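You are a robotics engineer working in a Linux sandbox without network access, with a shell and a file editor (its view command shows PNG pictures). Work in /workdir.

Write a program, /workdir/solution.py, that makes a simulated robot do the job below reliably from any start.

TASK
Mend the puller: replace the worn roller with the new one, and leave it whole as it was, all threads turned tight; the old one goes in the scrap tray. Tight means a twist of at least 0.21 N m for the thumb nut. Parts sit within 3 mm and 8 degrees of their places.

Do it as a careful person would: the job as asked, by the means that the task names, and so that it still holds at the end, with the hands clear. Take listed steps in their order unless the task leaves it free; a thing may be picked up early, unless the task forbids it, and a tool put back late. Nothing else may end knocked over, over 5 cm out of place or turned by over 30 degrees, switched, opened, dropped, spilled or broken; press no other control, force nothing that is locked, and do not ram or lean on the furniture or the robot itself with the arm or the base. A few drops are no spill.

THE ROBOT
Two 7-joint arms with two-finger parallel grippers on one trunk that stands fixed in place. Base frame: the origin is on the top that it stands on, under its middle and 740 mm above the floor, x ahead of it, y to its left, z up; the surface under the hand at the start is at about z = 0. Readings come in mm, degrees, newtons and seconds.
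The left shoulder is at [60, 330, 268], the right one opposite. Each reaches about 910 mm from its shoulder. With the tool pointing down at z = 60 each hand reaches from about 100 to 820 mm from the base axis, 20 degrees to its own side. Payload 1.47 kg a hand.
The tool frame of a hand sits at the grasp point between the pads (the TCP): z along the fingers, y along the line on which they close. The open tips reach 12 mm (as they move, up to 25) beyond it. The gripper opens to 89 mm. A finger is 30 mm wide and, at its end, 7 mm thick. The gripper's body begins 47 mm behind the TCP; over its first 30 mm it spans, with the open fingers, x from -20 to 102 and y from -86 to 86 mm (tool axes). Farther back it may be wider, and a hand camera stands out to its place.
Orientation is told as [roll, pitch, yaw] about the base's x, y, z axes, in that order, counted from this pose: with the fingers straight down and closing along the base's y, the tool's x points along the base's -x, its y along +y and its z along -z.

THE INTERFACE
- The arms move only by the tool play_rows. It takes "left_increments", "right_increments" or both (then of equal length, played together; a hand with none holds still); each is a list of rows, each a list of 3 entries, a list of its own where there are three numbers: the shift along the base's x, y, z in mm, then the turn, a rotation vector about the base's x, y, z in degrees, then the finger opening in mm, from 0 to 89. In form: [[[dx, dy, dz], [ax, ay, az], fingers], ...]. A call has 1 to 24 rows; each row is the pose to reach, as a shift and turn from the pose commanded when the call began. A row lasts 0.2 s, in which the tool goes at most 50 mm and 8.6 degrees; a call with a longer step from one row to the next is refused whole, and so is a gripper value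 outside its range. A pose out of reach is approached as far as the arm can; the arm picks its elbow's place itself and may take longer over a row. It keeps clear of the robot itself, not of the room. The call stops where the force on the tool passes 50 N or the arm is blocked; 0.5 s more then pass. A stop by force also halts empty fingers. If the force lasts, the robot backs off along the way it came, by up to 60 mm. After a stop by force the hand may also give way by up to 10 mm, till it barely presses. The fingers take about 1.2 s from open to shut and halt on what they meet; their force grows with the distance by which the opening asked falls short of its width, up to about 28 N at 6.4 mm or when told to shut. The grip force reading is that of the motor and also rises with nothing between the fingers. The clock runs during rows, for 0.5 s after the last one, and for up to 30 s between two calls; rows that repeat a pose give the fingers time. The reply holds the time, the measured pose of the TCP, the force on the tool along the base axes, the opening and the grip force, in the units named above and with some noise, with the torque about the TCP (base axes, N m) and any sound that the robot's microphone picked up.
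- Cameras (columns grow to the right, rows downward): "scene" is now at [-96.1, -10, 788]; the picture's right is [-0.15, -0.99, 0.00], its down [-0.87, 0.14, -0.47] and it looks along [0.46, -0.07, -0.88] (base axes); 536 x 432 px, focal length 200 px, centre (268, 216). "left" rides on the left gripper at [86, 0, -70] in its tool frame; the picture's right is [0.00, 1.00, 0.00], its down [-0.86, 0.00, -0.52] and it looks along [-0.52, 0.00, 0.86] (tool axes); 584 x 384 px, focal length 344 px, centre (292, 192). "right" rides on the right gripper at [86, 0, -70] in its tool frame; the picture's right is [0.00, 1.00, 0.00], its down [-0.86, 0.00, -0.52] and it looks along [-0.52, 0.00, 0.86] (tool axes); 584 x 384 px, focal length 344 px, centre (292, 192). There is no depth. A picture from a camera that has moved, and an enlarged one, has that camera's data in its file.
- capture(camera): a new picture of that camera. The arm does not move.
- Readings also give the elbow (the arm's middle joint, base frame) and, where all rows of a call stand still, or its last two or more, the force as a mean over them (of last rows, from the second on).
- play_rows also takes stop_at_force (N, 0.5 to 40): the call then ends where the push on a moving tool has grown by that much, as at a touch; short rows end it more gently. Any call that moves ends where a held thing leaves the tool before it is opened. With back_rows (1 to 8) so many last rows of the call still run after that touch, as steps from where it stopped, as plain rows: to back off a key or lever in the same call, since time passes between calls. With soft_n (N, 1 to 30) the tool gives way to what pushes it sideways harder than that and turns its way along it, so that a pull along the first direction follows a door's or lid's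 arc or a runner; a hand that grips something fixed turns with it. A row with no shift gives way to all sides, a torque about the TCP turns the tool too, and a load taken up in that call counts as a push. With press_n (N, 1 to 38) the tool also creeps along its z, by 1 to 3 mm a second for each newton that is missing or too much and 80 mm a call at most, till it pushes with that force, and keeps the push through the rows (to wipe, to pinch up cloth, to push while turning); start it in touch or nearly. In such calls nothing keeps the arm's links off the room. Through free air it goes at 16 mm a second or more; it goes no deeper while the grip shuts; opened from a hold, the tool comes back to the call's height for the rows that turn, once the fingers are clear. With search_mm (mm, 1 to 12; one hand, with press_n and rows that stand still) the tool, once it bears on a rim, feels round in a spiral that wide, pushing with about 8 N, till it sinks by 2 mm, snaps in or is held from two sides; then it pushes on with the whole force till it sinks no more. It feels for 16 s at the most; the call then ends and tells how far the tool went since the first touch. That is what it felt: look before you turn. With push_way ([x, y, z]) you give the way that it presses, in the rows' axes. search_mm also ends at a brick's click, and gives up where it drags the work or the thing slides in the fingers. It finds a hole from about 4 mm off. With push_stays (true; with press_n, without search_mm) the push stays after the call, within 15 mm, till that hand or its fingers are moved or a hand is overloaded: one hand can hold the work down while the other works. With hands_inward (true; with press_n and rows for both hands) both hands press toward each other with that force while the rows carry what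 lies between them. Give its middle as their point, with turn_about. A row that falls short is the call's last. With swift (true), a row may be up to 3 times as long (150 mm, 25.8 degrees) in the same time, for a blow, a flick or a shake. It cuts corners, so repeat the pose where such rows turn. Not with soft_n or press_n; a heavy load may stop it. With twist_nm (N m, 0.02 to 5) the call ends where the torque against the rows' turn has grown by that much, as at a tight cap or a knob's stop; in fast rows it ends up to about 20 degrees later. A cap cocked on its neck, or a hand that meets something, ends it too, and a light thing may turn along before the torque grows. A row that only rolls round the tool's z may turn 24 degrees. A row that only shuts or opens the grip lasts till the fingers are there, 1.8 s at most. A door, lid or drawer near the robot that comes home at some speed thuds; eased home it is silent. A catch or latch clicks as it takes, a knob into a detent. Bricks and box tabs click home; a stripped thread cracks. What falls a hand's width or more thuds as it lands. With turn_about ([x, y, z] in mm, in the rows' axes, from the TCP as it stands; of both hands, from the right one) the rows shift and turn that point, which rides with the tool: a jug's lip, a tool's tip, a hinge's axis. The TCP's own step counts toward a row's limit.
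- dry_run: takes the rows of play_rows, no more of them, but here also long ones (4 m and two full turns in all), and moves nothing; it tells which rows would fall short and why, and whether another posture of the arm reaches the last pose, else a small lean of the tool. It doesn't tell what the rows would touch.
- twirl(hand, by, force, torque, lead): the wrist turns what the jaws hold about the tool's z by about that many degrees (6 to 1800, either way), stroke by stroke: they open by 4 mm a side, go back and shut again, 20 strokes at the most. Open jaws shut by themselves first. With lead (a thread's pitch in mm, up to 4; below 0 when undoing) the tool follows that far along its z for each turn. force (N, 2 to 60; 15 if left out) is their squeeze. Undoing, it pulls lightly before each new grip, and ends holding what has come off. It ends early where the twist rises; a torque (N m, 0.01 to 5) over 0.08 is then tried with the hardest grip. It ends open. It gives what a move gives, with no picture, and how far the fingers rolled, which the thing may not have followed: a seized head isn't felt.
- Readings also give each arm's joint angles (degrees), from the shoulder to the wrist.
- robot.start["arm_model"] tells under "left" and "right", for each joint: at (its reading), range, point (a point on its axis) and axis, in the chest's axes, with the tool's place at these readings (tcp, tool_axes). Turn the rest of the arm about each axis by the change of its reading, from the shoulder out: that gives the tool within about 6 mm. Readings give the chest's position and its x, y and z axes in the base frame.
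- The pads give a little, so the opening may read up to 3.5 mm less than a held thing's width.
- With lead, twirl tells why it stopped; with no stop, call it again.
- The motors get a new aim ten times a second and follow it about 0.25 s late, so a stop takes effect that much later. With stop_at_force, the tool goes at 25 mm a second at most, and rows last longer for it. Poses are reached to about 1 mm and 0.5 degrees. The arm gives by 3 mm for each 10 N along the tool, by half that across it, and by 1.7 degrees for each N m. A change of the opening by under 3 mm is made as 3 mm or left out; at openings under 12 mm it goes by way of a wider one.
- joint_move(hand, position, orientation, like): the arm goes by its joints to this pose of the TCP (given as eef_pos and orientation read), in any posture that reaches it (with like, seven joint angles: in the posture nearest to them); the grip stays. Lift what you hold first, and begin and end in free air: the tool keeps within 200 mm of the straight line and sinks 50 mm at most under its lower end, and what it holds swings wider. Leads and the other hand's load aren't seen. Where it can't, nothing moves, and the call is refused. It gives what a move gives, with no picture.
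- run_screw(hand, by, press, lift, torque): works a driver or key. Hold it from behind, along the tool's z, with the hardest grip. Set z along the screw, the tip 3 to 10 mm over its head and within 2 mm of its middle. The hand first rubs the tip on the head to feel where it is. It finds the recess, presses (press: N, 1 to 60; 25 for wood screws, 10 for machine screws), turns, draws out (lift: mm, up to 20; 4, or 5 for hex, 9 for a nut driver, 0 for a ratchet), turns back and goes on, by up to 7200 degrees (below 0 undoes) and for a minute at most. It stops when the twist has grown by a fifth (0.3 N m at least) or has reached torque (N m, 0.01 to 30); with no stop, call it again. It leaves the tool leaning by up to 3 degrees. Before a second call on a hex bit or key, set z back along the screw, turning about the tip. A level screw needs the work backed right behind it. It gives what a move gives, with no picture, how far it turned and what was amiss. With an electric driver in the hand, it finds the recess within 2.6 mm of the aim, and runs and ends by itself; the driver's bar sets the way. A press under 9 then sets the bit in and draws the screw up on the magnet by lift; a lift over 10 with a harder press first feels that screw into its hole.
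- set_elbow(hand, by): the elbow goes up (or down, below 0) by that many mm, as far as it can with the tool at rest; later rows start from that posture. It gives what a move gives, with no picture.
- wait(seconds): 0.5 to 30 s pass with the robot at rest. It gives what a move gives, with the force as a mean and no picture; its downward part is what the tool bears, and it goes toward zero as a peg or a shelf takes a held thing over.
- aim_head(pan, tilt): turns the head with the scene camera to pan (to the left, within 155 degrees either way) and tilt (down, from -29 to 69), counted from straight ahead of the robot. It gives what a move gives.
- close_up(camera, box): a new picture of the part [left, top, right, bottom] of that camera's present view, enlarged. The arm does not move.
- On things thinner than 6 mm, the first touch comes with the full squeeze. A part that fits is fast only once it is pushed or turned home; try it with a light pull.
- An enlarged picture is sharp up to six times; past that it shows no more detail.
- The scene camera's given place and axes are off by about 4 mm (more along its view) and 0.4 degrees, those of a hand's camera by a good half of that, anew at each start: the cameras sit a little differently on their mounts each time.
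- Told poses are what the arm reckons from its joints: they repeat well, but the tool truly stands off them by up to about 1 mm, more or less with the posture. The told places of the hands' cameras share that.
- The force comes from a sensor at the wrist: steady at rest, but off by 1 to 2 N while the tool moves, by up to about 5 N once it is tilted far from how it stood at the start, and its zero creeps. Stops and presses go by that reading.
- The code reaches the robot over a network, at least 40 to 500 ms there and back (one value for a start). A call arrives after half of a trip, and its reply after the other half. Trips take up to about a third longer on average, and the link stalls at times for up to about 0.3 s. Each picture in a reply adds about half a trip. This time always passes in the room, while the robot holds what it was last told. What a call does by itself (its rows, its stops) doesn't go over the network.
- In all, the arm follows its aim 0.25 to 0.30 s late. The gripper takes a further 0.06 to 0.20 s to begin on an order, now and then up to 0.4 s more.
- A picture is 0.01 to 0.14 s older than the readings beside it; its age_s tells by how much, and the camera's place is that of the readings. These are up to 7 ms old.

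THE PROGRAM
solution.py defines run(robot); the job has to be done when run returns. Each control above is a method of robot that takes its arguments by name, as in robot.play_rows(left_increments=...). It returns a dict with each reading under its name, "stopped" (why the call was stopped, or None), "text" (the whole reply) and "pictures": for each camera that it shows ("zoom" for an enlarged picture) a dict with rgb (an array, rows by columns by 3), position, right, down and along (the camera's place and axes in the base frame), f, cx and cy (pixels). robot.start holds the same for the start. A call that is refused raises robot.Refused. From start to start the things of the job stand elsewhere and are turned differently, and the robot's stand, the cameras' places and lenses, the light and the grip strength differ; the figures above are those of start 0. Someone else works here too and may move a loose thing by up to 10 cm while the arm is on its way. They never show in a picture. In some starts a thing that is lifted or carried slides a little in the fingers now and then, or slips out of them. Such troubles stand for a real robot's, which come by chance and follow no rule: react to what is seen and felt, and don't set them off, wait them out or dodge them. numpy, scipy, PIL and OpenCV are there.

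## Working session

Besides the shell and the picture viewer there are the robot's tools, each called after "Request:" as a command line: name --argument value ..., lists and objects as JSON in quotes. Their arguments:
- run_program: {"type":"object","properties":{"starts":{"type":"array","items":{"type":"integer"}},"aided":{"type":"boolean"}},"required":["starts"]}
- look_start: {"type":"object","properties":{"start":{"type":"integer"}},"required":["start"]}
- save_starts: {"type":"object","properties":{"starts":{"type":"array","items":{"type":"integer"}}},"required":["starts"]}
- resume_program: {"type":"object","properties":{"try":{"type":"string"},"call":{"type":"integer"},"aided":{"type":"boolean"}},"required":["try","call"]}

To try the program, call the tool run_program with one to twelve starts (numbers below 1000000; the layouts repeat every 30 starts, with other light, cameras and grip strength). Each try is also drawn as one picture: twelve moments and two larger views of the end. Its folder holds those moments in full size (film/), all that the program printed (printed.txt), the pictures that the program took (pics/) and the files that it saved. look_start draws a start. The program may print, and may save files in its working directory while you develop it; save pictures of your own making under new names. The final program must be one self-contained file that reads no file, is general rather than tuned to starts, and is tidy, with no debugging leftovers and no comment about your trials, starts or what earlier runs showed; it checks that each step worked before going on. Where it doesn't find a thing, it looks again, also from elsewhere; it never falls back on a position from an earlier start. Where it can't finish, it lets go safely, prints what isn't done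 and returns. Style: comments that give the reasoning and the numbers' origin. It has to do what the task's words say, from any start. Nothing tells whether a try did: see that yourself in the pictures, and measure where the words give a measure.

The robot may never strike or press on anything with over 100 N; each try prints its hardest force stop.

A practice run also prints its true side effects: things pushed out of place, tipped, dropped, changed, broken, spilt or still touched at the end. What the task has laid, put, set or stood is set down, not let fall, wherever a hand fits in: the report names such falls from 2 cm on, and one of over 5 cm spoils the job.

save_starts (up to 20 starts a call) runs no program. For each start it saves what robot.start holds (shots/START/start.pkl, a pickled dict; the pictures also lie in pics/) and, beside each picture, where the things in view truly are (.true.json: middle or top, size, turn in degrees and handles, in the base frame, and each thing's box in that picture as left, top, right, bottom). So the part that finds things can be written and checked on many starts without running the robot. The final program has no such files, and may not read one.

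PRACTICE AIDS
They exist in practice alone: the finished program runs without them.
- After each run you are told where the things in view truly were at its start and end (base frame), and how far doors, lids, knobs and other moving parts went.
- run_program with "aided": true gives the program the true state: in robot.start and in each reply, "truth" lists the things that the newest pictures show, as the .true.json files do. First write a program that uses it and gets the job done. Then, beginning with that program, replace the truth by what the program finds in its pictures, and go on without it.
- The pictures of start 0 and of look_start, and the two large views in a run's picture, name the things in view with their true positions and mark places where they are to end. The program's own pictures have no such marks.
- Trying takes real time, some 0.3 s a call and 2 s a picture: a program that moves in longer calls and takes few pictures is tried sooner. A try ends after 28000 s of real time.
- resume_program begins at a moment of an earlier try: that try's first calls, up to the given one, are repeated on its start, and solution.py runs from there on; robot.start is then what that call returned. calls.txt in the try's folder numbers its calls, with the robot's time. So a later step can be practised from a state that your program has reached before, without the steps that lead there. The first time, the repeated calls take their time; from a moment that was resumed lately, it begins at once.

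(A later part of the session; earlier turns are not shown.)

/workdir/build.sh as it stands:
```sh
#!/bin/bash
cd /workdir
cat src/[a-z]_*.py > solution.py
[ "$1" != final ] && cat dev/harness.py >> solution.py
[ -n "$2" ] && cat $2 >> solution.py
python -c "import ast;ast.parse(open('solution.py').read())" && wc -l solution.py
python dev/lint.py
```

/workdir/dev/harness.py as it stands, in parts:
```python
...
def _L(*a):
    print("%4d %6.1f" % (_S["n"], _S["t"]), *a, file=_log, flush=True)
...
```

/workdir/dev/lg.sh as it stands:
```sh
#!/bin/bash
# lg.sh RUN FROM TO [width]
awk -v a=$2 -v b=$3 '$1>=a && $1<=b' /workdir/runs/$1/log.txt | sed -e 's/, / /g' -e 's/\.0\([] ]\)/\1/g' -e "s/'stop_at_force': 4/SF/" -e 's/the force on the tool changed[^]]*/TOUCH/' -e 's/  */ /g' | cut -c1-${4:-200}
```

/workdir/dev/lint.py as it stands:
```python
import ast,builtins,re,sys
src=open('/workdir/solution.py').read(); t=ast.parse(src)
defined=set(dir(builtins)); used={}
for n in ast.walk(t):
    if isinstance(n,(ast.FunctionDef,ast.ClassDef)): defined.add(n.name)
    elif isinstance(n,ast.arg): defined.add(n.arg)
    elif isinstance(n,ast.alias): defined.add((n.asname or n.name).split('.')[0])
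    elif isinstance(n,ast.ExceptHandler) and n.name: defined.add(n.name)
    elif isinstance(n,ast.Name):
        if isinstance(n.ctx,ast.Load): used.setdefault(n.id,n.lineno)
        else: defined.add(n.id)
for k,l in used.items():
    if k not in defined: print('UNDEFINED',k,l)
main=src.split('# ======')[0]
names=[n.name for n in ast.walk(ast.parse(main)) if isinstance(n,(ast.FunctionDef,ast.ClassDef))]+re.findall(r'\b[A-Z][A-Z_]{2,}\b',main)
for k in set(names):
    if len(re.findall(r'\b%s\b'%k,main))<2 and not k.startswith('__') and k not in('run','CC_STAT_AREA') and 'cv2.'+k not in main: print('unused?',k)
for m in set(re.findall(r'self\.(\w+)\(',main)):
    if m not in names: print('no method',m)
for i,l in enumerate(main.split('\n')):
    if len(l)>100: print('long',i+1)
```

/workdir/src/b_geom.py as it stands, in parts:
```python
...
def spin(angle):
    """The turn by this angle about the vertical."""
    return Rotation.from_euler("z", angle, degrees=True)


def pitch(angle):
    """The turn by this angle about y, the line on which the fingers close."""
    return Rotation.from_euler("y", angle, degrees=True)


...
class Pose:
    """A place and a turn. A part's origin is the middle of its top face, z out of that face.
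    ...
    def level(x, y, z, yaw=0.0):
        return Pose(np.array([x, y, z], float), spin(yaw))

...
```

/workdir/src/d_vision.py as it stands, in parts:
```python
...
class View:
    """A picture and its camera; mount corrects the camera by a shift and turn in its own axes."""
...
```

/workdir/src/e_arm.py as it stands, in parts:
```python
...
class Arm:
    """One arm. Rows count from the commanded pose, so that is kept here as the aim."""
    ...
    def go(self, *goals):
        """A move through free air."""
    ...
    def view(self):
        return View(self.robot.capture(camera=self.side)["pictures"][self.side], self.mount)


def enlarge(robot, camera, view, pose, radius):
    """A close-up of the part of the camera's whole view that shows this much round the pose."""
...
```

```bash
cd /workdir && python dev/ev.py 025_start24 | cut -c1-3500; dev/lg.sh 025_start24 385 424 250 | grep -v "land\|fit "
```

```text
34 lift_off | 81 put_down | 83 !! INJECT thumb nut <207.81 52.12 149.00 y-78.3 t0.0> | 84 !! go Dropped (thumb nut) | 88 {nut 206 17 8 y-12 t180} | 88 search | 96 examine | 109 examine  (UPSIDE <205.80 16.96 16.00 y0.7 t0.0>) | 109 lift_off | 156 put_down | 158 !! INJECT thumb nut <153.78 66.14 149.00 y-78.9 t0.0> | 159 !! go Dropped (thumb nut) | 163 {new 235 143 30 y21 t0} | 163 {nut 164 129 8 y129 t0} | 163 search | 171 examine | 184 examine  (NUT <164.11 129.38 16.00 y5.4 t0.0>) | 184 lift_off | 190 put_down | 195 lift_off | 210 {bridge 160 -100 5 y-78 t0} | 210 {worn 306 -308 157 y-94 t0} | 215 {worn 306 -309 34 y-94 t0} | 217 G (right 180 0) | 221 G (right 180 0) | 226 no-take | 226 pick | 228 !! INJECT new roller <259.55 75.65 174.93 y-132.2 t0.0> | 229 !! go Dropped (new roller) | 233 {new 244 126 30 y27 t0} | 233 search | 241 examine | 254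 examine  (ROLLER <243.83 126.19 60.00 y26.1 t0.0>) | 256 G (right 240 0) | 260 G (right 240 0) | 266 no-take | 266 pick | 268 !! INJECT new roller <272.47 27.61 175.00 y-91.0 t0.0> | 269 !! go Dropped (new roller) | 273 {new 330 183 22 y156 t90} | 273 search | 281 examine | 294 examine  (LYING <329.17 182.27 44.00 y66.0 t0.0>) | 297 G (right 180 -15) | 301 G (right 180 -15) | 306 no-take | 306 pick | 306 put_down | 319 G (right 60 0) | 323 G (right 60 0) | 329 no-take | 329 pick | 333 {new 279 -18 136 y30 t180} | 336 {new 280 -16 137 y28 t180} | 337 lower | 339 lower | 350 {new 280 -17 52 y27 t180} | 352 G (right 0 0) | 355 G (right 0 0) | 361 no-take | 361 pick | 365 {bridge 279 -41 127 y-90 t0} | 365 lower | 373 G (right 0 0) | 376 G (right 0 0) | 382 no-take | 382 pick | 382 put_down | 392 !! go Failure (the right arm does not reach [168. -22. 146.]) | 392 put_down | 401 !! go Failure (the right arm does not reach [168. -22. 146.]) | 401 put_down | 410 STOP | 410 !! go Failure (the right arm was stopped in row 2 (right hand): the arm was blocked (forearm on something outside); the commanded pose is now the measured one) | 410 put_down | 420 !! go Failure (the right arm does not reach [168. -22. 146.])
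 385 802.9 dry right right hand would fall short: row 6 7 8 9 10 11 12 13 19 20 21 22 (row 6: the arm would meet the robot's body; short by 3 mm and 4 degrees; another posture of the arm reaches the last pose)
 386 802.9 dry right every row is in reach
 387 809.6 play r 6 [-0 0 119.2] [0 0 0] 0 -> [204.2 17 146] [-0.1 0.1 0.8] F [0.1 0.2 -0.4] M 0.01 w 29.2 j137 [-51 120 -94] 
 388 814.1 play r 13 [-55.4 1.6 0] [37 57.5 -59.3] 0 -> [148.8 18.1 145.7] [0.6 65 -65.6] F [0.4 0.1 -1.1] M 0.07 w 29.2 j137 [-64 67 -27] 
 388 814.1 >> set_down ( right <149.54 18.37 24.16 y-66.2 t65.0>)
 389 819 play r 20 [-0 -0 -126.9] [0 0 0] 0 {SF.0} -> [145.2 20.2 67] [2.8 65.5 -62.8] F [0.3 -0.1 -1] M 0.05 w 29.2 j137 [-58 49 -32] ['the right forearm leant on something up to 55 N' 'hardest press of base trunk or arm so far: 54 N' 'stops so far:
 389 819 << sink (right <149.54 18.37 24.16 y-66.2 t65.0> 12 5) = 42.84
 389 819 << set_down ( right <149.54 18.37 24.16 y-66.2 t65.0>) = False
 390 819 dry right every row is in reach
 391 822 play r 4 [0 -0 79.2] [0 0 -0] 0 -> [145.8 19.5 145.6] [2.6 65.4 -63] F [0.3 0.4 -1.3] M 0.08 w 29.2 j137 [-63 67 -28] ['the right forearm leant on something up to 6 N' 'hardest press of base trunk or arm so far: 54 N' 'stops so far: 1']
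 392 823.2 play r 3 [22.4 -42.3 0.2] [-0.9 0.9 -5.5] 0 -> [151.3 10.1 145.9] [1.6 65.7 -65.3] F [0 0.2 -0.5] M 0.02 w 29.2 j137 [-67 66 -31] ["right hand out of reach approached as far as the arm can: row 1 (row 1: the arm would meet the robot's body
 392 823.2 !! go Failure (the right arm does not reach [168. -22. 146.])
 392 823.2 !! put_down Failure (the right arm does not reach [168. -22. 146.])
 392 823.2 !! fetch Failure (the right arm does not reach [168. -22. 146.])
 392 823.2 !! offer Failure (the right arm does not reach [168. -22. 146.])
 392 823.2 !! screw_on Failure (the right arm does not reach [168. -22. 146.])
 392 823.2 >> put_down ( right)
 393 823.2 dry right right hand would fall short: row 1 2 3 4 5 6 7 8 9 10 11 12 13 14 15 16 17 18 (row 1: the arm would meet the robot's body; short by 6 mm and 7 degrees; another posture of the arm reaches the last pos
 394 823.2 dry right right hand would fall short: row 3 4 5 6 7 8 9 10 11 12 13 (row 3: the arm would meet the robot's body; short by 2 mm and 3 degrees; another posture of the arm reaches the last pose)
 395 823.2 dry right right hand would fall short: row 1 2 3 4 5 6 7 8 9 10 11 12 13 14 15 16 17 18 19 20 21 (row 1: the arm would meet the robot's body; short by 8 mm and 7 degrees; another posture of the arm reaches 
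 396 823.2 dry right every row is in reach
 397 827.8 play r 1 [-1.8 8.3 0.3] [-0.9 0.3 0.6] 0 -> [149.9 18.3 146.4] [0.5 64.7 -65.7] F [0.5 0.1 -0.9] M 0.08 w 29.2 j137 [-63 68 -27] ['hardest press of base trunk or arm so far: 54 N' 'stops so far: 1']
 397 827.8 >> set_down ( right <149.54 18.37 24.16 y-66.2 t65.0>)
 398 832.6 play r 20 [-0 -0 -127.1] [0 0 0] 0 {SF.0} -> [147 19.3 65.9] [3.9 65 -61.9] F [0.2 0.1 -1] M 0.04 w 29.2 j137 [-58 50 -31] ['the right forearm leant on something up to 56 N' 'hardest press of base trunk or arm so far: 55 N' 'stops so far: 
 398 832.6 << sink (right <149.54 18.37 24.16 y-66.2 t65.0> 12 5) = 41.74
 398 832.6 << set_down ( right <149.54 18.37 24.16 y-66.2 t65.0>) = False
 399 832.6 dry right every row is in reach
 400 835.1 play r 5 [-0 0 80.3] [0 0 -0] 0 -> [146.6 18.9 146] [3.8 65 -62.1] F [0.3 -0.1 -0.8] M 0.04 w 29.2 j137 [-63 67 -28] ['the right forearm leant on something up to 6 N' 'hardest press of base trunk or arm so far: 55 N' 'stops so far: 2']
 401 836.3 play r 3 [20.9 -41.5 0] [-0.7 1.5 -5.4] 0 -> [151.6 10 145.4] [2.6 65.2 -64.1] F [0.4 0.3 -0.8] M 0.08 w 29.2 j137 [-66 66 -31] ["right hand out of reach approached as far as the arm can: row 1 (row 1: the arm would meet the robot's body; 
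 401 836.3 !! go Failure (the right arm does not reach [168. -22. 146.])
 401 836.3 !! put_down Failure (the right arm does not reach [168. -22. 146.])
 401 836.3 >> put_down ( right)
 402 836.3 dry right right hand would fall short: row 2 3 4 5 6 7 8 9 10 11 12 13 14 15 16 17 18 (row 2: the arm would meet the robot's body; short by 6 mm and 7 degrees; another posture of the arm reaches the last pose)
 403 836.3 dry right right hand would fall short: row 3 4 5 6 7 8 9 10 11 12 13 (row 3: the arm would meet the robot's body; short by 2 mm and 3 degrees; another posture of the arm reaches the last pose)
 404 836.3 dry right right hand would fall short: row 1 2 3 4 5 6 7 8 9 10 11 12 13 14 15 16 17 18 19 20 21 (row 1: the arm would meet the robot's body; short by 8 mm and 7 degrees; another posture of the arm reaches 
 405 836.3 dry right every row is in reach
 406 841 play r 1 [-2.1 8.4 0.8] [-0.6 0.9 0.3] 0 -> [149.7 18.9 146.5] [0.4 64.9 -66.2] F [0.6 0.2 -0.7] M 0.09 w 29.2 j137 [-63 68 -26] ['hardest press of base trunk or arm so far: 55 N' 'stops so far: 2']
 406 841 >> set_down ( right <149.54 18.37 24.16 y-66.2 t65.0>)
 407 845.7 play r 20 [-0 -0 -127.1] [0 0 0] 0 {SF.0} -> [145.8 19.8 66.4] [2.9 65.2 -63.2] F [0.4 -0.2 -0.8] M 0.04 w 29.2 j137 [-57 49 -28] ['the right forearm leant on something up to 55 N' 'hardest press of base trunk or arm so far: 55 N' 'stops s
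 407 845.7 << sink (right <149.54 18.37 24.16 y-66.2 t65.0> 12 5) = 42.24
 407 845.7 << set_down ( right <149.54 18.37 24.16 y-66.2 t65.0>) = False
 408 845.7 dry right every row is in reach
 409 848 play r 4 [0 0 79.8] [0 0 -0] 0 -> [146.1 19 144.8] [2.7 65.1 -63.5] F [0.3 0.1 -1] M 0.08 w 29.2 j137 [-62 67 -26] ['the right forearm leant on something up to 8 N' 'hardest press of base trunk or arm so far: 55 N' 'stops so far: 3']
 410 850 play r 3 [21.9 -41.9 0.4] [-0.6 1 -5] 0 -> [147.3 18.1 143.9] [3.1 65.2 -63.3] F [0.1 0.1 -1] M 0.03 w 29.2 j137 [-78 59 -30] ["right hand out of reach approached as far as the arm can: row 2 (row 2: the arm would meet the robot's body; shor
 410 850 !! go Failure (the right arm was stopped in row 2 (right hand): the arm was blocked (forearm on something outside); the commanded pose is now the measured one)
 410 850 !! put_down Failure (the right arm was stopped in row 2 (right hand): the arm was blocked (forearm on something outside); the commanded pose is now the measured one)
 410 850 >> put_down ( right)
 411 850 dry right right hand would fall short: row 3 4 5 6 7 8 9 10 11 12 13 14 15 16 17 18 19 (row 3: the arm would meet the robot's body; short by 3 mm and 4 degrees; another posture of the arm reaches the last pose)
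 412 850 dry right right hand would fall short: row 5 6 7 8 9 10 11 12 13 14 (row 5: the arm would meet the robot's body; short by 3 mm and 6 degrees; another posture of the arm reaches the last pose)
 413 850 dry right right hand would fall short: row 2 3 4 5 6 7 8 9 10 11 12 (row 2: the arm would meet the robot's body; short by 4 mm and 4 degrees; another posture of the arm reaches the last pose)
 414 850 dry right every row is in reach
 415 854.5 play r 1 [-0 0 2.3] [0 0 -0] 0 -> [147.1 18.2 146] [3 65.1 -63.2] F [0.3 0.1 -1.2] M 0.06 w 29.2 j137 [-76 61 -29] ['hardest press of base trunk or arm so far: 55 N' 'stops so far: 4']
 416 855.7 play r 1 [2.3 0.2 0] [-0.7 1.1 -0.1] 0 -> [149.2 18.3 146.7] [0.4 65.1 -65.6] F [0.4 0.1 -1.2] M 0.07 w 29.2 j137 [-75 62 -28] ['hardest press of base trunk or arm so far: 55 N' 'stops so far: 4']
 416 855.7 >> set_down ( right <149.54 18.37 24.16 y-66.2 t65.0>)
 417 860.7 play r 20 [-0 -0 -127.2] [0 0 0] 0 {SF.0} -> [149.5 19.5 63.1] [4.3 65.4 -61.8] F [0.4 -0.2 -1] M 0.06 w 29.2 j137 [-67 47 -37] ['the right forearm leant on something up to 55 N' 'hardest press of base trunk or arm so far: 55 N' 'stops so 
 417 860.7 << sink (right <149.54 18.37 24.16 y-66.2 t65.0> 12 5) = 38.94
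 417 860.7 << set_down ( right <149.54 18.37 24.16 y-66.2 t65.0>) = False
 418 860.7 dry right every row is in reach
 419 863.2 play r 5 [-0 0 83.1] [0 0 -0] 0 -> [149.9 18.9 145.6] [3.9 65.3 -62.2] F [0.4 0.1 -1] M 0.06 w 29.2 j137 [-67 65 -28] ['the right forearm leant on something up to 8 N' 'hardest press of base trunk or arm so far: 55 N' 'stops so far: 5']
 420 864.6 play r 3 [18.1 -41.7 0.2] [-1 1.5 -5.1] 0 -> [156.1 5.3 145.6] [2.4 65.2 -65] F [0.2 -0.1 -0.9] M 0.04 w 29.2 j137 [-73 64 -32] ["right hand out of reach approached as far as the arm can: row 2 (row 2: the arm would meet the robot's body; 
 420 864.6 !! go Failure (the right arm does not reach [168. -22. 146.])
 420 864.6 !! put_down Failure (the right arm does not reach [168. -22. 146.])
 421 868.2 join l {'hand': 'left' 'position': [210.48886306329425 743.5647531457996 329.99999999999994] 'orientation': [0 0 -109.99999999999999] 'like': [-70 0 0 100 0 80 0]} -> [210.7 743.4 330.3] [0 -0.1 -110.1] F [-1.3 1.2 -0.2] M -0.02 w 88.8 j13
 422 869.5 play r 10 [0 0 184.4] [0 0 0] 0 -> [156.3 5.3 145.5] [2.4 65.2 -65.1] F [0.1 -0.1 -0.9] M 0.01 w 29.2 j137 [-73 64 -32] ["right hand out of reach approached as far as the arm can: row 1 (row 1: the arm would meet the robot's body; short by
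 423 869.5 dry right right hand would fall short: row 1 2 3 4 5 6 7 8 9 10 11 12 13 14 15 16 17 18 19 20 21 22 (row 1: the arm would meet the robot's body; short by 34 mm and 6 degrees; another posture of the arm rea
 424 869.5 REFUSED joint_move it found no way there; nothing moved
```

```bash
cd /workdir && cat > dev/exp_fk.py <<'E'

def _run(robot):
    r = robot.start
    _L({k: v for k, v in r.items() if k.startswith("right")})
    v = View(robot.capture(camera="scene")["pictures"]["scene"])
    enlarge(robot, "scene", v, Pose.level(230, -150, 100), 220)
    arm = Arm.__new__(Arm); arm.robot, arm.side, arm.sign, arm.reply = robot, "left", 1, r
    arm.shoulder = np.array([60, 330, 268.]); arm.aim = arm.pose; arm.opening = 89; arm.load = None; arm.mount = np.zeros(6)
    arm.go(Pose(np.array([330, 230, 200.]), spin(-100) * pitch(-45)))
    v = arm.view()
E
./build.sh dev dev/exp_fk.py; grep -n "^38[5-9] \|^390 " runs/025_start24/calls.txt
```

```text
1629 solution.py
385:385 806.0 s dry_run
386:386 806.5 s dry_run
387:387 809.6 s play_rows
388:388 814.1 s play_rows
389:389 819.0 s play_rows
390:390 819.4 s dry_run
```

```bash
cd /workdir && wc -l src/*.py && cat src/a_head.py src/b_geom.py src/c_parts.py
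```

```text
   16 src/a_head.py
   82 src/b_geom.py
  151 src/c_parts.py
  309 src/d_vision.py
  280 src/e_arm.py
  708 src/f_job.py
 1546 total
"""Mend the film puller: nuts off, bridge off, worn roller to the scrap tray, new roller on,
bridge on, nuts on and tight.

Lengths are in mm and angles in degrees, in the base frame unless said otherwise. The robot
stands on the bench, so the bench is z = 0. Only the sizes of the parts are built in; every
place is measured in pictures.
"""
import contextlib
import functools
import itertools
from dataclasses import dataclass

import cv2
import numpy as np
from scipy.spatial.transform import Rotation


# ------------------------------------------------------------------------------ geometry

UP = np.array([0.0, 0.0, 1.0])


def spin(angle):
    """The turn by this angle about the vertical."""
    return Rotation.from_euler("z", angle, degrees=True)


def pitch(angle):
    """The turn by this angle about y, the line on which the fingers close."""
    return Rotation.from_euler("y", angle, degrees=True)


def wrap(angle, period=360.0):
    """The angle's equivalent that is nearest to zero."""
    return (angle + period / 2) % period - period / 2


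def gap(a, b):
    """Distance between two points as seen from above."""
    return float(np.hypot(a[0] - b[0], a[1] - b[1]))


@dataclass
class Pose:
    """A place and a turn. A part's origin is the middle of its top face, z out of that face.

    A hand's origin is the TCP and its turn is the orientation as the robot tells it, so its
    z points up the wrist, its fingers close along y and its camera stands out towards -x.
    """
    at: np.ndarray
    turn: Rotation

    @staticmethod
    def level(x, y, z, yaw=0.0):
        return Pose(np.array([x, y, z], float), spin(yaw))

    @property
    def yaw(self):
        x = self.turn.apply([1, 0, 0])
        return float(np.degrees(np.arctan2(x[1], x[0])))

    @property
    def axis(self):
        return self.turn.apply(UP)

    @property
    def tilt(self):
        return float(np.degrees(np.arccos(np.clip(self.axis[2], -1, 1))))

    def __mul__(self, other):
        return Pose(self.place(other.at), self.turn * other.turn)

    def inverse(self):
        return Pose(-self.turn.inv().apply(self.at), self.turn.inv())

    def place(self, points):
        return self.turn.apply(points) + self.at

    def raised(self, by):
        return Pose(self.at + by * UP, self.turn)

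    def at_height(self, z):
        return self.raised(z - self.at[2])

    def back(self, by):
        """Drawn back along its own z."""
        return Pose(self.at + by * self.axis, self.turn)

    def spun(self, angle):
        """Turned about its own z."""
        return Pose(self.at, self.turn * spin(angle))

    def nudged(self, step):
        """Shifted by step[:3] and turned by the rotation vector step[3:], in base axes."""
        return Pose(self.at + step[:3], Rotation.from_rotvec(step[3:], degrees=True) * self.turn)


ORIGIN = Pose.level(0, 0, 0)

# ------------------------------------------------------------------------------ the parts
# Sizes are measured in enlarged pictures. An outline is an array of edge samples, each a point
# and the edge's direction there, in the part's own frame.

STUD_X, SHAFT_X = 72.0, 23.0        # along the bridge, from its middle
BRIDGE_TOP, ROLLER_TOP, NUT_TOP = 94.0, 82.0, 110.0     # heights in the whole puller
TRAY_FLOOR = 4.0
PITCH = 1.25                        # M8, right-handed


def arc(radius, z=0.0, x=0.0, count=32, start=0.0, sweep=360.0):
    a = np.radians(start + sweep * (np.arange(count) + 0.5) / count)
    c, s, one = np.cos(a), np.sin(a), np.ones(count)
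    return np.c_[x + radius * c, radius * s, z * one, -s, c, 0 * one]


def line(a, b, count):
    a, b = np.array(a, float), np.array(b, float)
    share = np.linspace(0.1, 0.9, count)[:, None]       # corners are blurred: keep off them
    return np.c_[a + share * (b - a), np.tile((b - a) / np.linalg.norm(b - a), (count, 1))]


def polygon(corners, spacing):
    sides = zip(corners, np.roll(corners, -1, 0))
    return np.vstack([line(a, b, max(3, int(np.linalg.norm(b - a) / spacing))) for a, b in sides])


def rectangle(length, width, z=0.0):
    return np.array([[x * length / 2, y * width / 2, z]
                     for x, y in ((1, 1), (-1, 1), (-1, -1), (1, -1))])


@dataclass(eq=False)
class Shape:
    """A part as it stands in the puller, or another form in which it can rest."""
    colour: str
    face: np.ndarray        # outline of the top face
    body: np.ndarray        # points whose hull is the part
    symmetry: float         # it looks the same after this turn; 0 for a round part
    upright = ORIGIN

    def outline(self, eye):
        return self.face

    @property
    def top(self):
        """The shape with only its top face's edges, which are the sharpest and never hidden."""
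        return Shape(self.colour, self.face, self.body, self.symmetry)

    def turned_like(self, pose, other):
        """Of the poses that look the same as this one, that with the yaw nearest to the other's."""
        turn = wrap(other.yaw - pose.yaw)
        return pose.spun(turn - wrap(turn, self.symmetry) if self.symmetry else turn)

    def agrees(self, pose, other):
        """Whether two sightings can be of one pose; either may be 4 mm and 15 degrees off."""
        turn = wrap(self.turned_like(pose, other).yaw - other.yaw)
        return gap(pose.at, other.at) < 8 and abs(turn) <= 30

    def pillars(self, pose):
        """Upright cylinders (x, y, radius, top) that stand for it: one, or a fence of them."""
        if self.symmetry < 180:
            return [(*pose.at[:2], self.radius + 2, pose.at[2])]
        halves = np.maximum(np.abs(self.body[:, :2]).max(0) - 6, 0)
        xs, ys = (np.linspace(-half, half, int(half / 7) + 2) for half in halves)
        return [(*pose.place([x, y, 0])[:2], 8, pose.at[2])
                for x in xs for y in ys if abs(x) == xs[-1] or abs(y) == ys[-1]]

    @property
    def lies(self):
        return abs(self.upright.axis[2]) < 0.5

    @property
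    def grip_turns(self):
        """The turns of the hand at which the fingers can close on it."""
        return range(0, 360, self.symmetry or 30)

    @property
    def height(self):
        return -self.body[:, 2].min()

    @property
    def radius(self):
        return np.hypot(self.body[:, 0], self.body[:, 1]).max()


class Round(Shape):
    """A part given by its rims (radius, z) from the top down and the marks on either end, pitched
    over by an angle. On its side, its origin is over its middle and its top is towards -x."""

    def __init__(self, colour, rims, marks, symmetry=0, angle=0):
        self.rims, self.marks = np.array(rims, float), marks
        points = np.vstack([marks[:1]] + [arc(r, z, count=20, start=-9) for r, z in rims])[:, :3]
        turned = pitch(angle).apply(points)
        middle = (turned.min(0) + turned.max(0)) / 2
        self.upright = Pose(-np.r_[middle[:2], turned[:, 2].max()], pitch(angle))
        super().__init__(colour, np.vstack([arc(*rims[0], count=40), marks]),
                         turned + self.upright.at, symmetry)

    @property
    def grip_turns(self):
        return range(0, 360, 90) if self.lies else super().grip_turns

    def outline(self, eye):
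        """What shows from there of the rims, the marks and the lines where the sides turn away."""
        eye = self.upright.inverse().place(eye)
        radii, heights = self.rims.T
        edges = [arc(r, z) for r, z in self.rims]
        edges.append(self.marks + [0, 0, 0 if eye[2] > 0 else heights[-1], 0, 0, 0])
        for r, upper, lower in zip(np.maximum(radii[:-1], radii[1:]), heights, heights[1:]):
            half = np.arccos(r / max(gap(eye, ORIGIN.at), r))
            for angle in np.degrees(np.arctan2(eye[1], eye[0]) + np.array([half, -half])):
                rim = spin(angle).apply([r, 0, 0])
                edges.append(line(rim + upper * UP, rim + lower * UP, int(upper - lower) // 3))
        edges = np.vstack(edges)
        rays = eye - edges[:, :3]
        rays /= np.linalg.norm(rays, axis=1, keepdims=True)
        x, y, z = (edges[:, None, :3] + np.arange(1, 30)[:, None] * rays[:, None]).T
        hidden = np.hypot(x, y) < np.interp(-z, -heights, radii, 0, 0) - 0.3
        edges = edges[~hidden.any(0)]
        return np.c_[self.upright.place(edges[:, :3]), self.upright.turn.apply(edges[:, 3:])]


class Heap(Shape):
    """The rough bulk of a part that has fallen against something and so fits no other form."""
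    grip_turns = range(0, 360, 30)


# A nut is a knurled disc on a collar. A roller's two ends are alike, and so are the bridge's faces.
NUT_RIMS, BORE = [(14.05, 0), (15.2, -10.2), (9, -12), (9, -16)], arc(4.15, count=24)
ROLLER_RIMS, HUB = [(21, -0.45), (22, -60)], arc(12.05, count=40)
HEXAGON = polygon(arc(6.9, count=6, start=-30)[:, :3], 1.1)
NUT = Round("brass", NUT_RIMS, BORE)
ROLLER = Round("red", ROLLER_RIMS, np.vstack([HUB, HEXAGON]), 60)
BAR = np.vstack([polygon(rectangle(172, 30), 4)] +
                [arc(5.45, x=x, count=24) for x in (-SHAFT_X, SHAFT_X)])
BRIDGE = Shape("blue", np.vstack([BAR] + [arc(4.6, x=x, count=24) for x in (-STUD_X, STUD_X)]),
               np.vstack([rectangle(length, 30, z) for length in (172, 124, 74, 24)
                          for z in (0, -10)]), 180)
# The whole puller from above: the nuts stand on the bridge and hide its ends.
PULLER = Shape("blue", np.vstack([BAR[np.abs(BAR[:, 0]) < 50]] +
                                 [NUT.face + [x, 0, 16, 0, 0, 0] for x in (-STUD_X, STUD_X)]),
               np.vstack([rectangle(110, 30, z) for z in (0, -10)]), 180)
TRAY = Shape("brass", polygon(rectangle(150, 120), 5),
             np.vstack([rectangle(144, 114, z) for z in (0, -40)]), 180)
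# How each can rest on the bench; a quarter turn leads from one form to the one before it.
FORMS = {NUT: [NUT, Round("brass", NUT_RIMS, BORE, 360, -90),
               Round("brass", NUT_RIMS, BORE, 0, 180)],
         ROLLER: [ROLLER, Round("red", ROLLER_RIMS, HUB, 180, -90)],
         BRIDGE: [BRIDGE], TRAY: [TRAY]}
```

```bash
cd /workdir && cat src/e_arm.py
```

```text
# ------------------------------------------------------------------------------ moving

CLEAR = 122.0       # a carried part's underside passes 12 mm over the puller
HOVER = 180.0       # the TCP's height for a look round; the whole puller is then in the picture
PARKED = 330.0      # over the leaflet's top
TIPS = 25.0         # the fingers reach this far beyond the TCP
TOUCH = 4.0         # N; twice the force reading's error in motion
FIRM = 11.0         # N; more than a roller's friction on its hexagon, half of what the grip holds
GIVE = 0.15         # mm a newton, by which the arm yields across the tool


class Failure(Exception):
    """A step cannot be done."""


class Dropped(Exception):
    """The part that is the argument is not in the fingers, where it should be."""


@dataclass
class Grip:
    part: "Part"
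    form: Shape             # in which it is to be set down
    held: Pose              # the pose of that form in the hand's frame
    width: float            # between the fingers

    @property
    def opening(self):
        return min(self.width + 20, 89)


class Arm:
    """One arm. Rows count from the commanded pose, so that is kept here as the aim."""

    def __init__(self, robot, side):
        self.robot, self.side = robot, side
        self.sign = 1 if side == "left" else -1
        self.reply = robot.start
        self.shoulder = np.add(self.reply["chest position"],
                               self.reply["arm_model"][side]["point"][0])
        self.aim = self.pose
        self.opening = 89.0
        self.load = None            # the grip on what it holds
        self.parked = None          # the shoulder's swivel while it is parked
        self.mount = np.zeros(6)    # the camera's error

    def read(self, name):
        return np.array(self.reply[f"{self.side}_{name}"], float)

    @property
    def pose(self):
        return Pose(self.read("eef_pos"),
                    Rotation.from_euler("xyz", self.read("orientation"), degrees=True))

    @property
    def stride(self):
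        """A row's length. A load goes at 100 mm a second, so as not to fly far if it slips."""
        return 20 if self.load else 35

    def polar(self, at):
        x, y = at[:2] - self.shoulder[:2]
        return np.hypot(x, y), np.degrees(np.arctan2(y, x))

    def wrist(self, pose):
        """The hand's yaw from the line out of the shoulder. The last joint is in the middle of
        its range at 180 and cannot pass through 0."""
        return (pose.yaw - self.polar(pose.at)[1]) % 360

    def hand_at(self, at, wrist):
        return Pose.level(*at, self.polar(at)[1] + wrist)

    def along(self, pose):
        """The hand's pose there with the fingers closing across its x, the easier way round."""
        hands = [Pose.level(*pose.at, pose.yaw + turn) for turn in (0, 180)]
        return min(hands, key=lambda hand: abs(self.wrist(hand) - 180))

    def route(self, start, goal):
        """Poses a row apart on a nearly straight line that keeps off the arm's own foot, turning
        the way that the wrist can."""
        def coordinates(pose, wrist):
            lean = (spin(-pose.yaw) * pose.turn).as_rotvec(degrees=True)
            return np.r_[pose.at, self.polar(pose.at)[1], wrist, lean]

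        def trace(count):
            poses = []
            for *at, bearing, wrist, a, b, c in np.linspace(first, last, count + 1):
                radius = max(gap(at, self.shoulder), nearest)
                x, y, _ = self.shoulder + spin(bearing).apply([radius, 0, 0])
                lean = ORIGIN.nudged([0, 0, 0, a, b, c])
                poses.append(Pose.level(x, y, at[2], bearing + wrist) * lean)
            return poses

        joint = 180 + self.sign * self.read("joint angles")[6]
        first = coordinates(start, joint + wrap(self.wrist(start) - joint))
        last = coordinates(goal, self.wrist(goal))
        nearest = min(gap(start.at, self.shoulder), gap(goal.at, self.shoulder), 300)
        trial = trace(20)
        legs = [a.inverse() * b for a, b in zip(trial, trial[1:])]
        rows = max(max(np.linalg.norm(leg.at) / self.stride, np.degrees(leg.turn.magnitude()) / 7.5)
                   for leg in legs)
        return trace(int(20 * rows) + 1)[1:]

    def steps(self, poses):
        """The poses as shifts and rotation vectors from the aim, running on past half a turn."""
        steps, last = [], np.zeros(3)
        for pose in poses:
            turn = (pose.turn * self.aim.turn.inv()).as_rotvec(degrees=True)
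            if np.linalg.norm(turn - last) > 180:
                turn *= 1 - 360 / np.linalg.norm(turn)
            steps.append(np.r_[pose.at - self.aim.at, turn])
            last = turn
        return steps

    def rows(self, steps):
        return {f"{self.side}_increments":
                [[step[:3].tolist(), step[3:].tolist(), float(self.opening)] for step in steps]}

    def play(self, steps, **options):
        """Plays the steps (shift and rotation vector each) and tells why they stopped, if so."""
        self.reply = self.robot.play_rows(**self.rows(steps), **options)
        self.aim, self.parked = self.aim.nudged(steps[-1]), None
        if self.reply["stopped"] or np.linalg.norm(self.aim.at - self.pose.at) > 5:
            self.aim = self.pose
        if self.load and not self.holds(self.load):
            part, self.load = self.load.part, None
            raise Dropped(part)
        return self.reply["stopped"]

    def holds(self, grip):
        return -6 < self.read("grip_width") - grip.width < 3    # the pads give up to 3.5 mm

    def reaches(self, goals):
        """Whether the arm can go through these poses in turn."""
        routes = [self.route(a, b) for a, b in zip([self.aim] + goals, goals)]
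        skip = sum(map(len, routes)) // (24 - len(routes)) + 1
        poses = [pose for route in routes for pose in route[::-skip][::-1]]
        try:
            return "fall short" not in self.robot.dry_run(**self.rows(self.steps(poses)))["text"]
        except self.robot.Refused:
            return False

    def go(self, *goals):
        """A move through free air."""
        for goal in goals:
            poses = self.route(self.aim, goal)
            for first in range(0, len(poses), 24):
                stopped = self.play(self.steps(poses[first:first + 24]))
                if stopped:
                    raise Failure(f"the {self.side} arm was {stopped}")
                miss = self.steps(poses[first:first + 24][-1:])[0] - self.steps([self.pose])[0]
                if np.linalg.norm(miss) > 5:
                    self.aim = self.pose
                    raise Failure(f"the {self.side} arm does not reach {goal.at.round()}")
            # Each move lands 0.3 mm off at random, so readings only nudge the aim.
            self.aim = self.aim.nudged(0.3 * self.steps([self.pose])[0])

    def rise(self, z=HOVER):
        """Goes straight up to that height, or as far as the arm reaches."""
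        by = z - self.aim.at[2]
        if by > 2:
            marks = np.linspace(0, by, int(by / self.stride) + 2)[1:]
            stopped = self.play([np.r_[mark * UP, 0, 0, 0] for mark in marks])
            if stopped:
                raise Failure(f"the {self.side} arm was {stopped}")

    def park(self, swivel=0.0):
        """Out to the side and out of the head camera's way, in the arm's usual posture.

        The upper arm stands upright there, so the first joint can turn on by the swivel while
        the third turns back. That swings the shoulder's housing away from the other arm's work.
        """
        out = spin(70 * self.sign).apply([440, 0, PARKED])
        place = self.hand_at(self.shoulder * [1, 1, 0] + out, 180)
        if self.parked is None:
            self.rise(PARKED)
            if self.reaches([place]):       # else the joints have wound up, and find their own way
                self.go(place)
        if self.parked != swivel:
            with contextlib.suppress(self.robot.Refused):       # any posture will do at a pinch
                self.reply = self.robot.joint_move(
                    hand=self.side, position=place.at.tolist(), orientation=[0, 0, place.yaw],
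                    like=[-70 - swivel, 0, swivel, 100, 0, 80, 0])
            self.aim, self.parked = self.pose, swivel

    def feel(self, way, slow=0.0, force=TOUCH):
        """Moves by this shift, the last slow mm at 5 mm a second; tells what stopped it, if so."""
        length = np.linalg.norm(way)
        fast = max(length - slow, 0)
        marks = np.r_[np.linspace(0, fast, int(np.ceil(fast / 45)) + 1)[1:],
                      np.linspace(fast, length, min(int(np.ceil(length - fast)), 18) + 1)[1:]]
        steps = [np.r_[way * mark / length, 0, 0, 0] for mark in marks]
        return self.play(steps, stop_at_force=force) if steps else None

    def give_way(self):
        """Follows a push from the side, such as a pin's on a part that slides along it."""
        self.play([np.r_[GIVE * self.read("contact_force")[:2], 0, 0, 0, 0]])

    def sink(self, goal, slow=0.0, beyond=0.0, way=-UP, force=TOUCH):
        """Goes along the way as far as the goal, and feels on for beyond mm; tells how far
        short of the goal the hand was held up.

        A stop may be only a chamfer pushing the part aside, so the hand gives way and goes on
        for as long as it gains.
        """
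        left = (goal.at - self.pose.at) @ way
        while True:
            length = (goal.at - self.aim.at) @ way + beyond
            stopped = self.feel(length * way, slow + beyond, force)
            before, left = left, (goal.at - self.pose.at) @ way
            if not stopped or "blocked" in stopped or left < 1 or before - left < 0.7:
                return left
            self.give_way()

    def roll(self, angle, rise=0.0, **options):
        """Turns the hand about the vertical, at the 24 degrees a row that pure rolls may take."""
        count = int(abs(angle) / 23.9) + 1
        return self.play([np.array([0, 0, rise, 0, 0, angle]) * (k + 1) / count
                          for k in range(count)], **options)

    def fingers(self, opening):
        self.load = None
        if opening != self.opening:
            self.opening = opening
            self.play([np.zeros(6)])

    def grip(self, grip):
        """Shuts the fingers; opens them again if they meet something else or nothing."""
        self.fingers(0.0)
        if isinstance(grip.form, Heap) and self.read("grip_width") > 7:     # the bridge is 10 thick
            grip.width = float(self.read("grip_width"))
        if self.holds(grip):
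            self.load = grip
        else:
            self.fingers(grip.opening)
        return self.load is not None

    def let_go(self):
        self.fingers(self.load.opening)
        self.rise()

    def view(self):
        return View(self.robot.capture(camera=self.side)["pictures"][self.side], self.mount)


def enlarge(robot, camera, view, pose, radius):
    """A close-up of the part of the camera's whole view that shows this much round the pose."""
    pixels = view.project(pose.place(rectangle(2 * radius, 2 * radius)))
    middle = (pixels.min(0) + pixels.max(0)) / 2
    half = view.size / 2 * np.clip((np.ptp(pixels, axis=0) / view.size).max(), 1 / 6, 1)
    middle = np.clip(middle, half, view.size - half)
    box = [int(round(value)) for value in (*(middle - half), *(middle + half))]
    return View(robot.close_up(camera=camera, box=box)["pictures"]["zoom"], view.mount)


def above(hand):
    """The hand drawn back along its fingers to the height for a look round."""
    return hand.back((HOVER - hand.at[2]) / hand.axis[2])


@functools.cache
def hand_points(opening):
    """Points that fill the finger tips, their links, the camera's bracket, the flange and the
    wrist, whose joint stands 76 mm to whichever side the forearm comes from."""
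    boxes = [((-15, 15), opening / 2 + 12, (-TIPS, 5)), ((-20, 20), opening / 2 + 41, (5, 47)),
             ((-102, 20), 45, (47, 110)), ((-45, 45), 45, (110, 200)),
             ((-105, 105), 105, (210, 280))]
    return np.array([point for x, half, z in boxes for point in itertools.product(
        *[np.linspace(a, b, int((b - a) / 20) + 2) for a, b in (x, (-half, half), z)])])


def clearance(points, pillars):
    """The least distance between the points and the upright pillars (x, y, radius, top), up to
    100 mm; below zero where they meet."""
    near = pillars[np.all(np.abs(pillars[:, :2] - points[:, :2].mean(0))
                          < np.ptp(points[:, :2], axis=0) + pillars[:, 2:3] + 100, axis=1)]
    x, y, z = points.T[..., None]
    beside = np.hypot(x - near[:, 0], y - near[:, 1]) - near[:, 2]
    return np.maximum(beside, z - near[:, 3]).min(initial=100)
```

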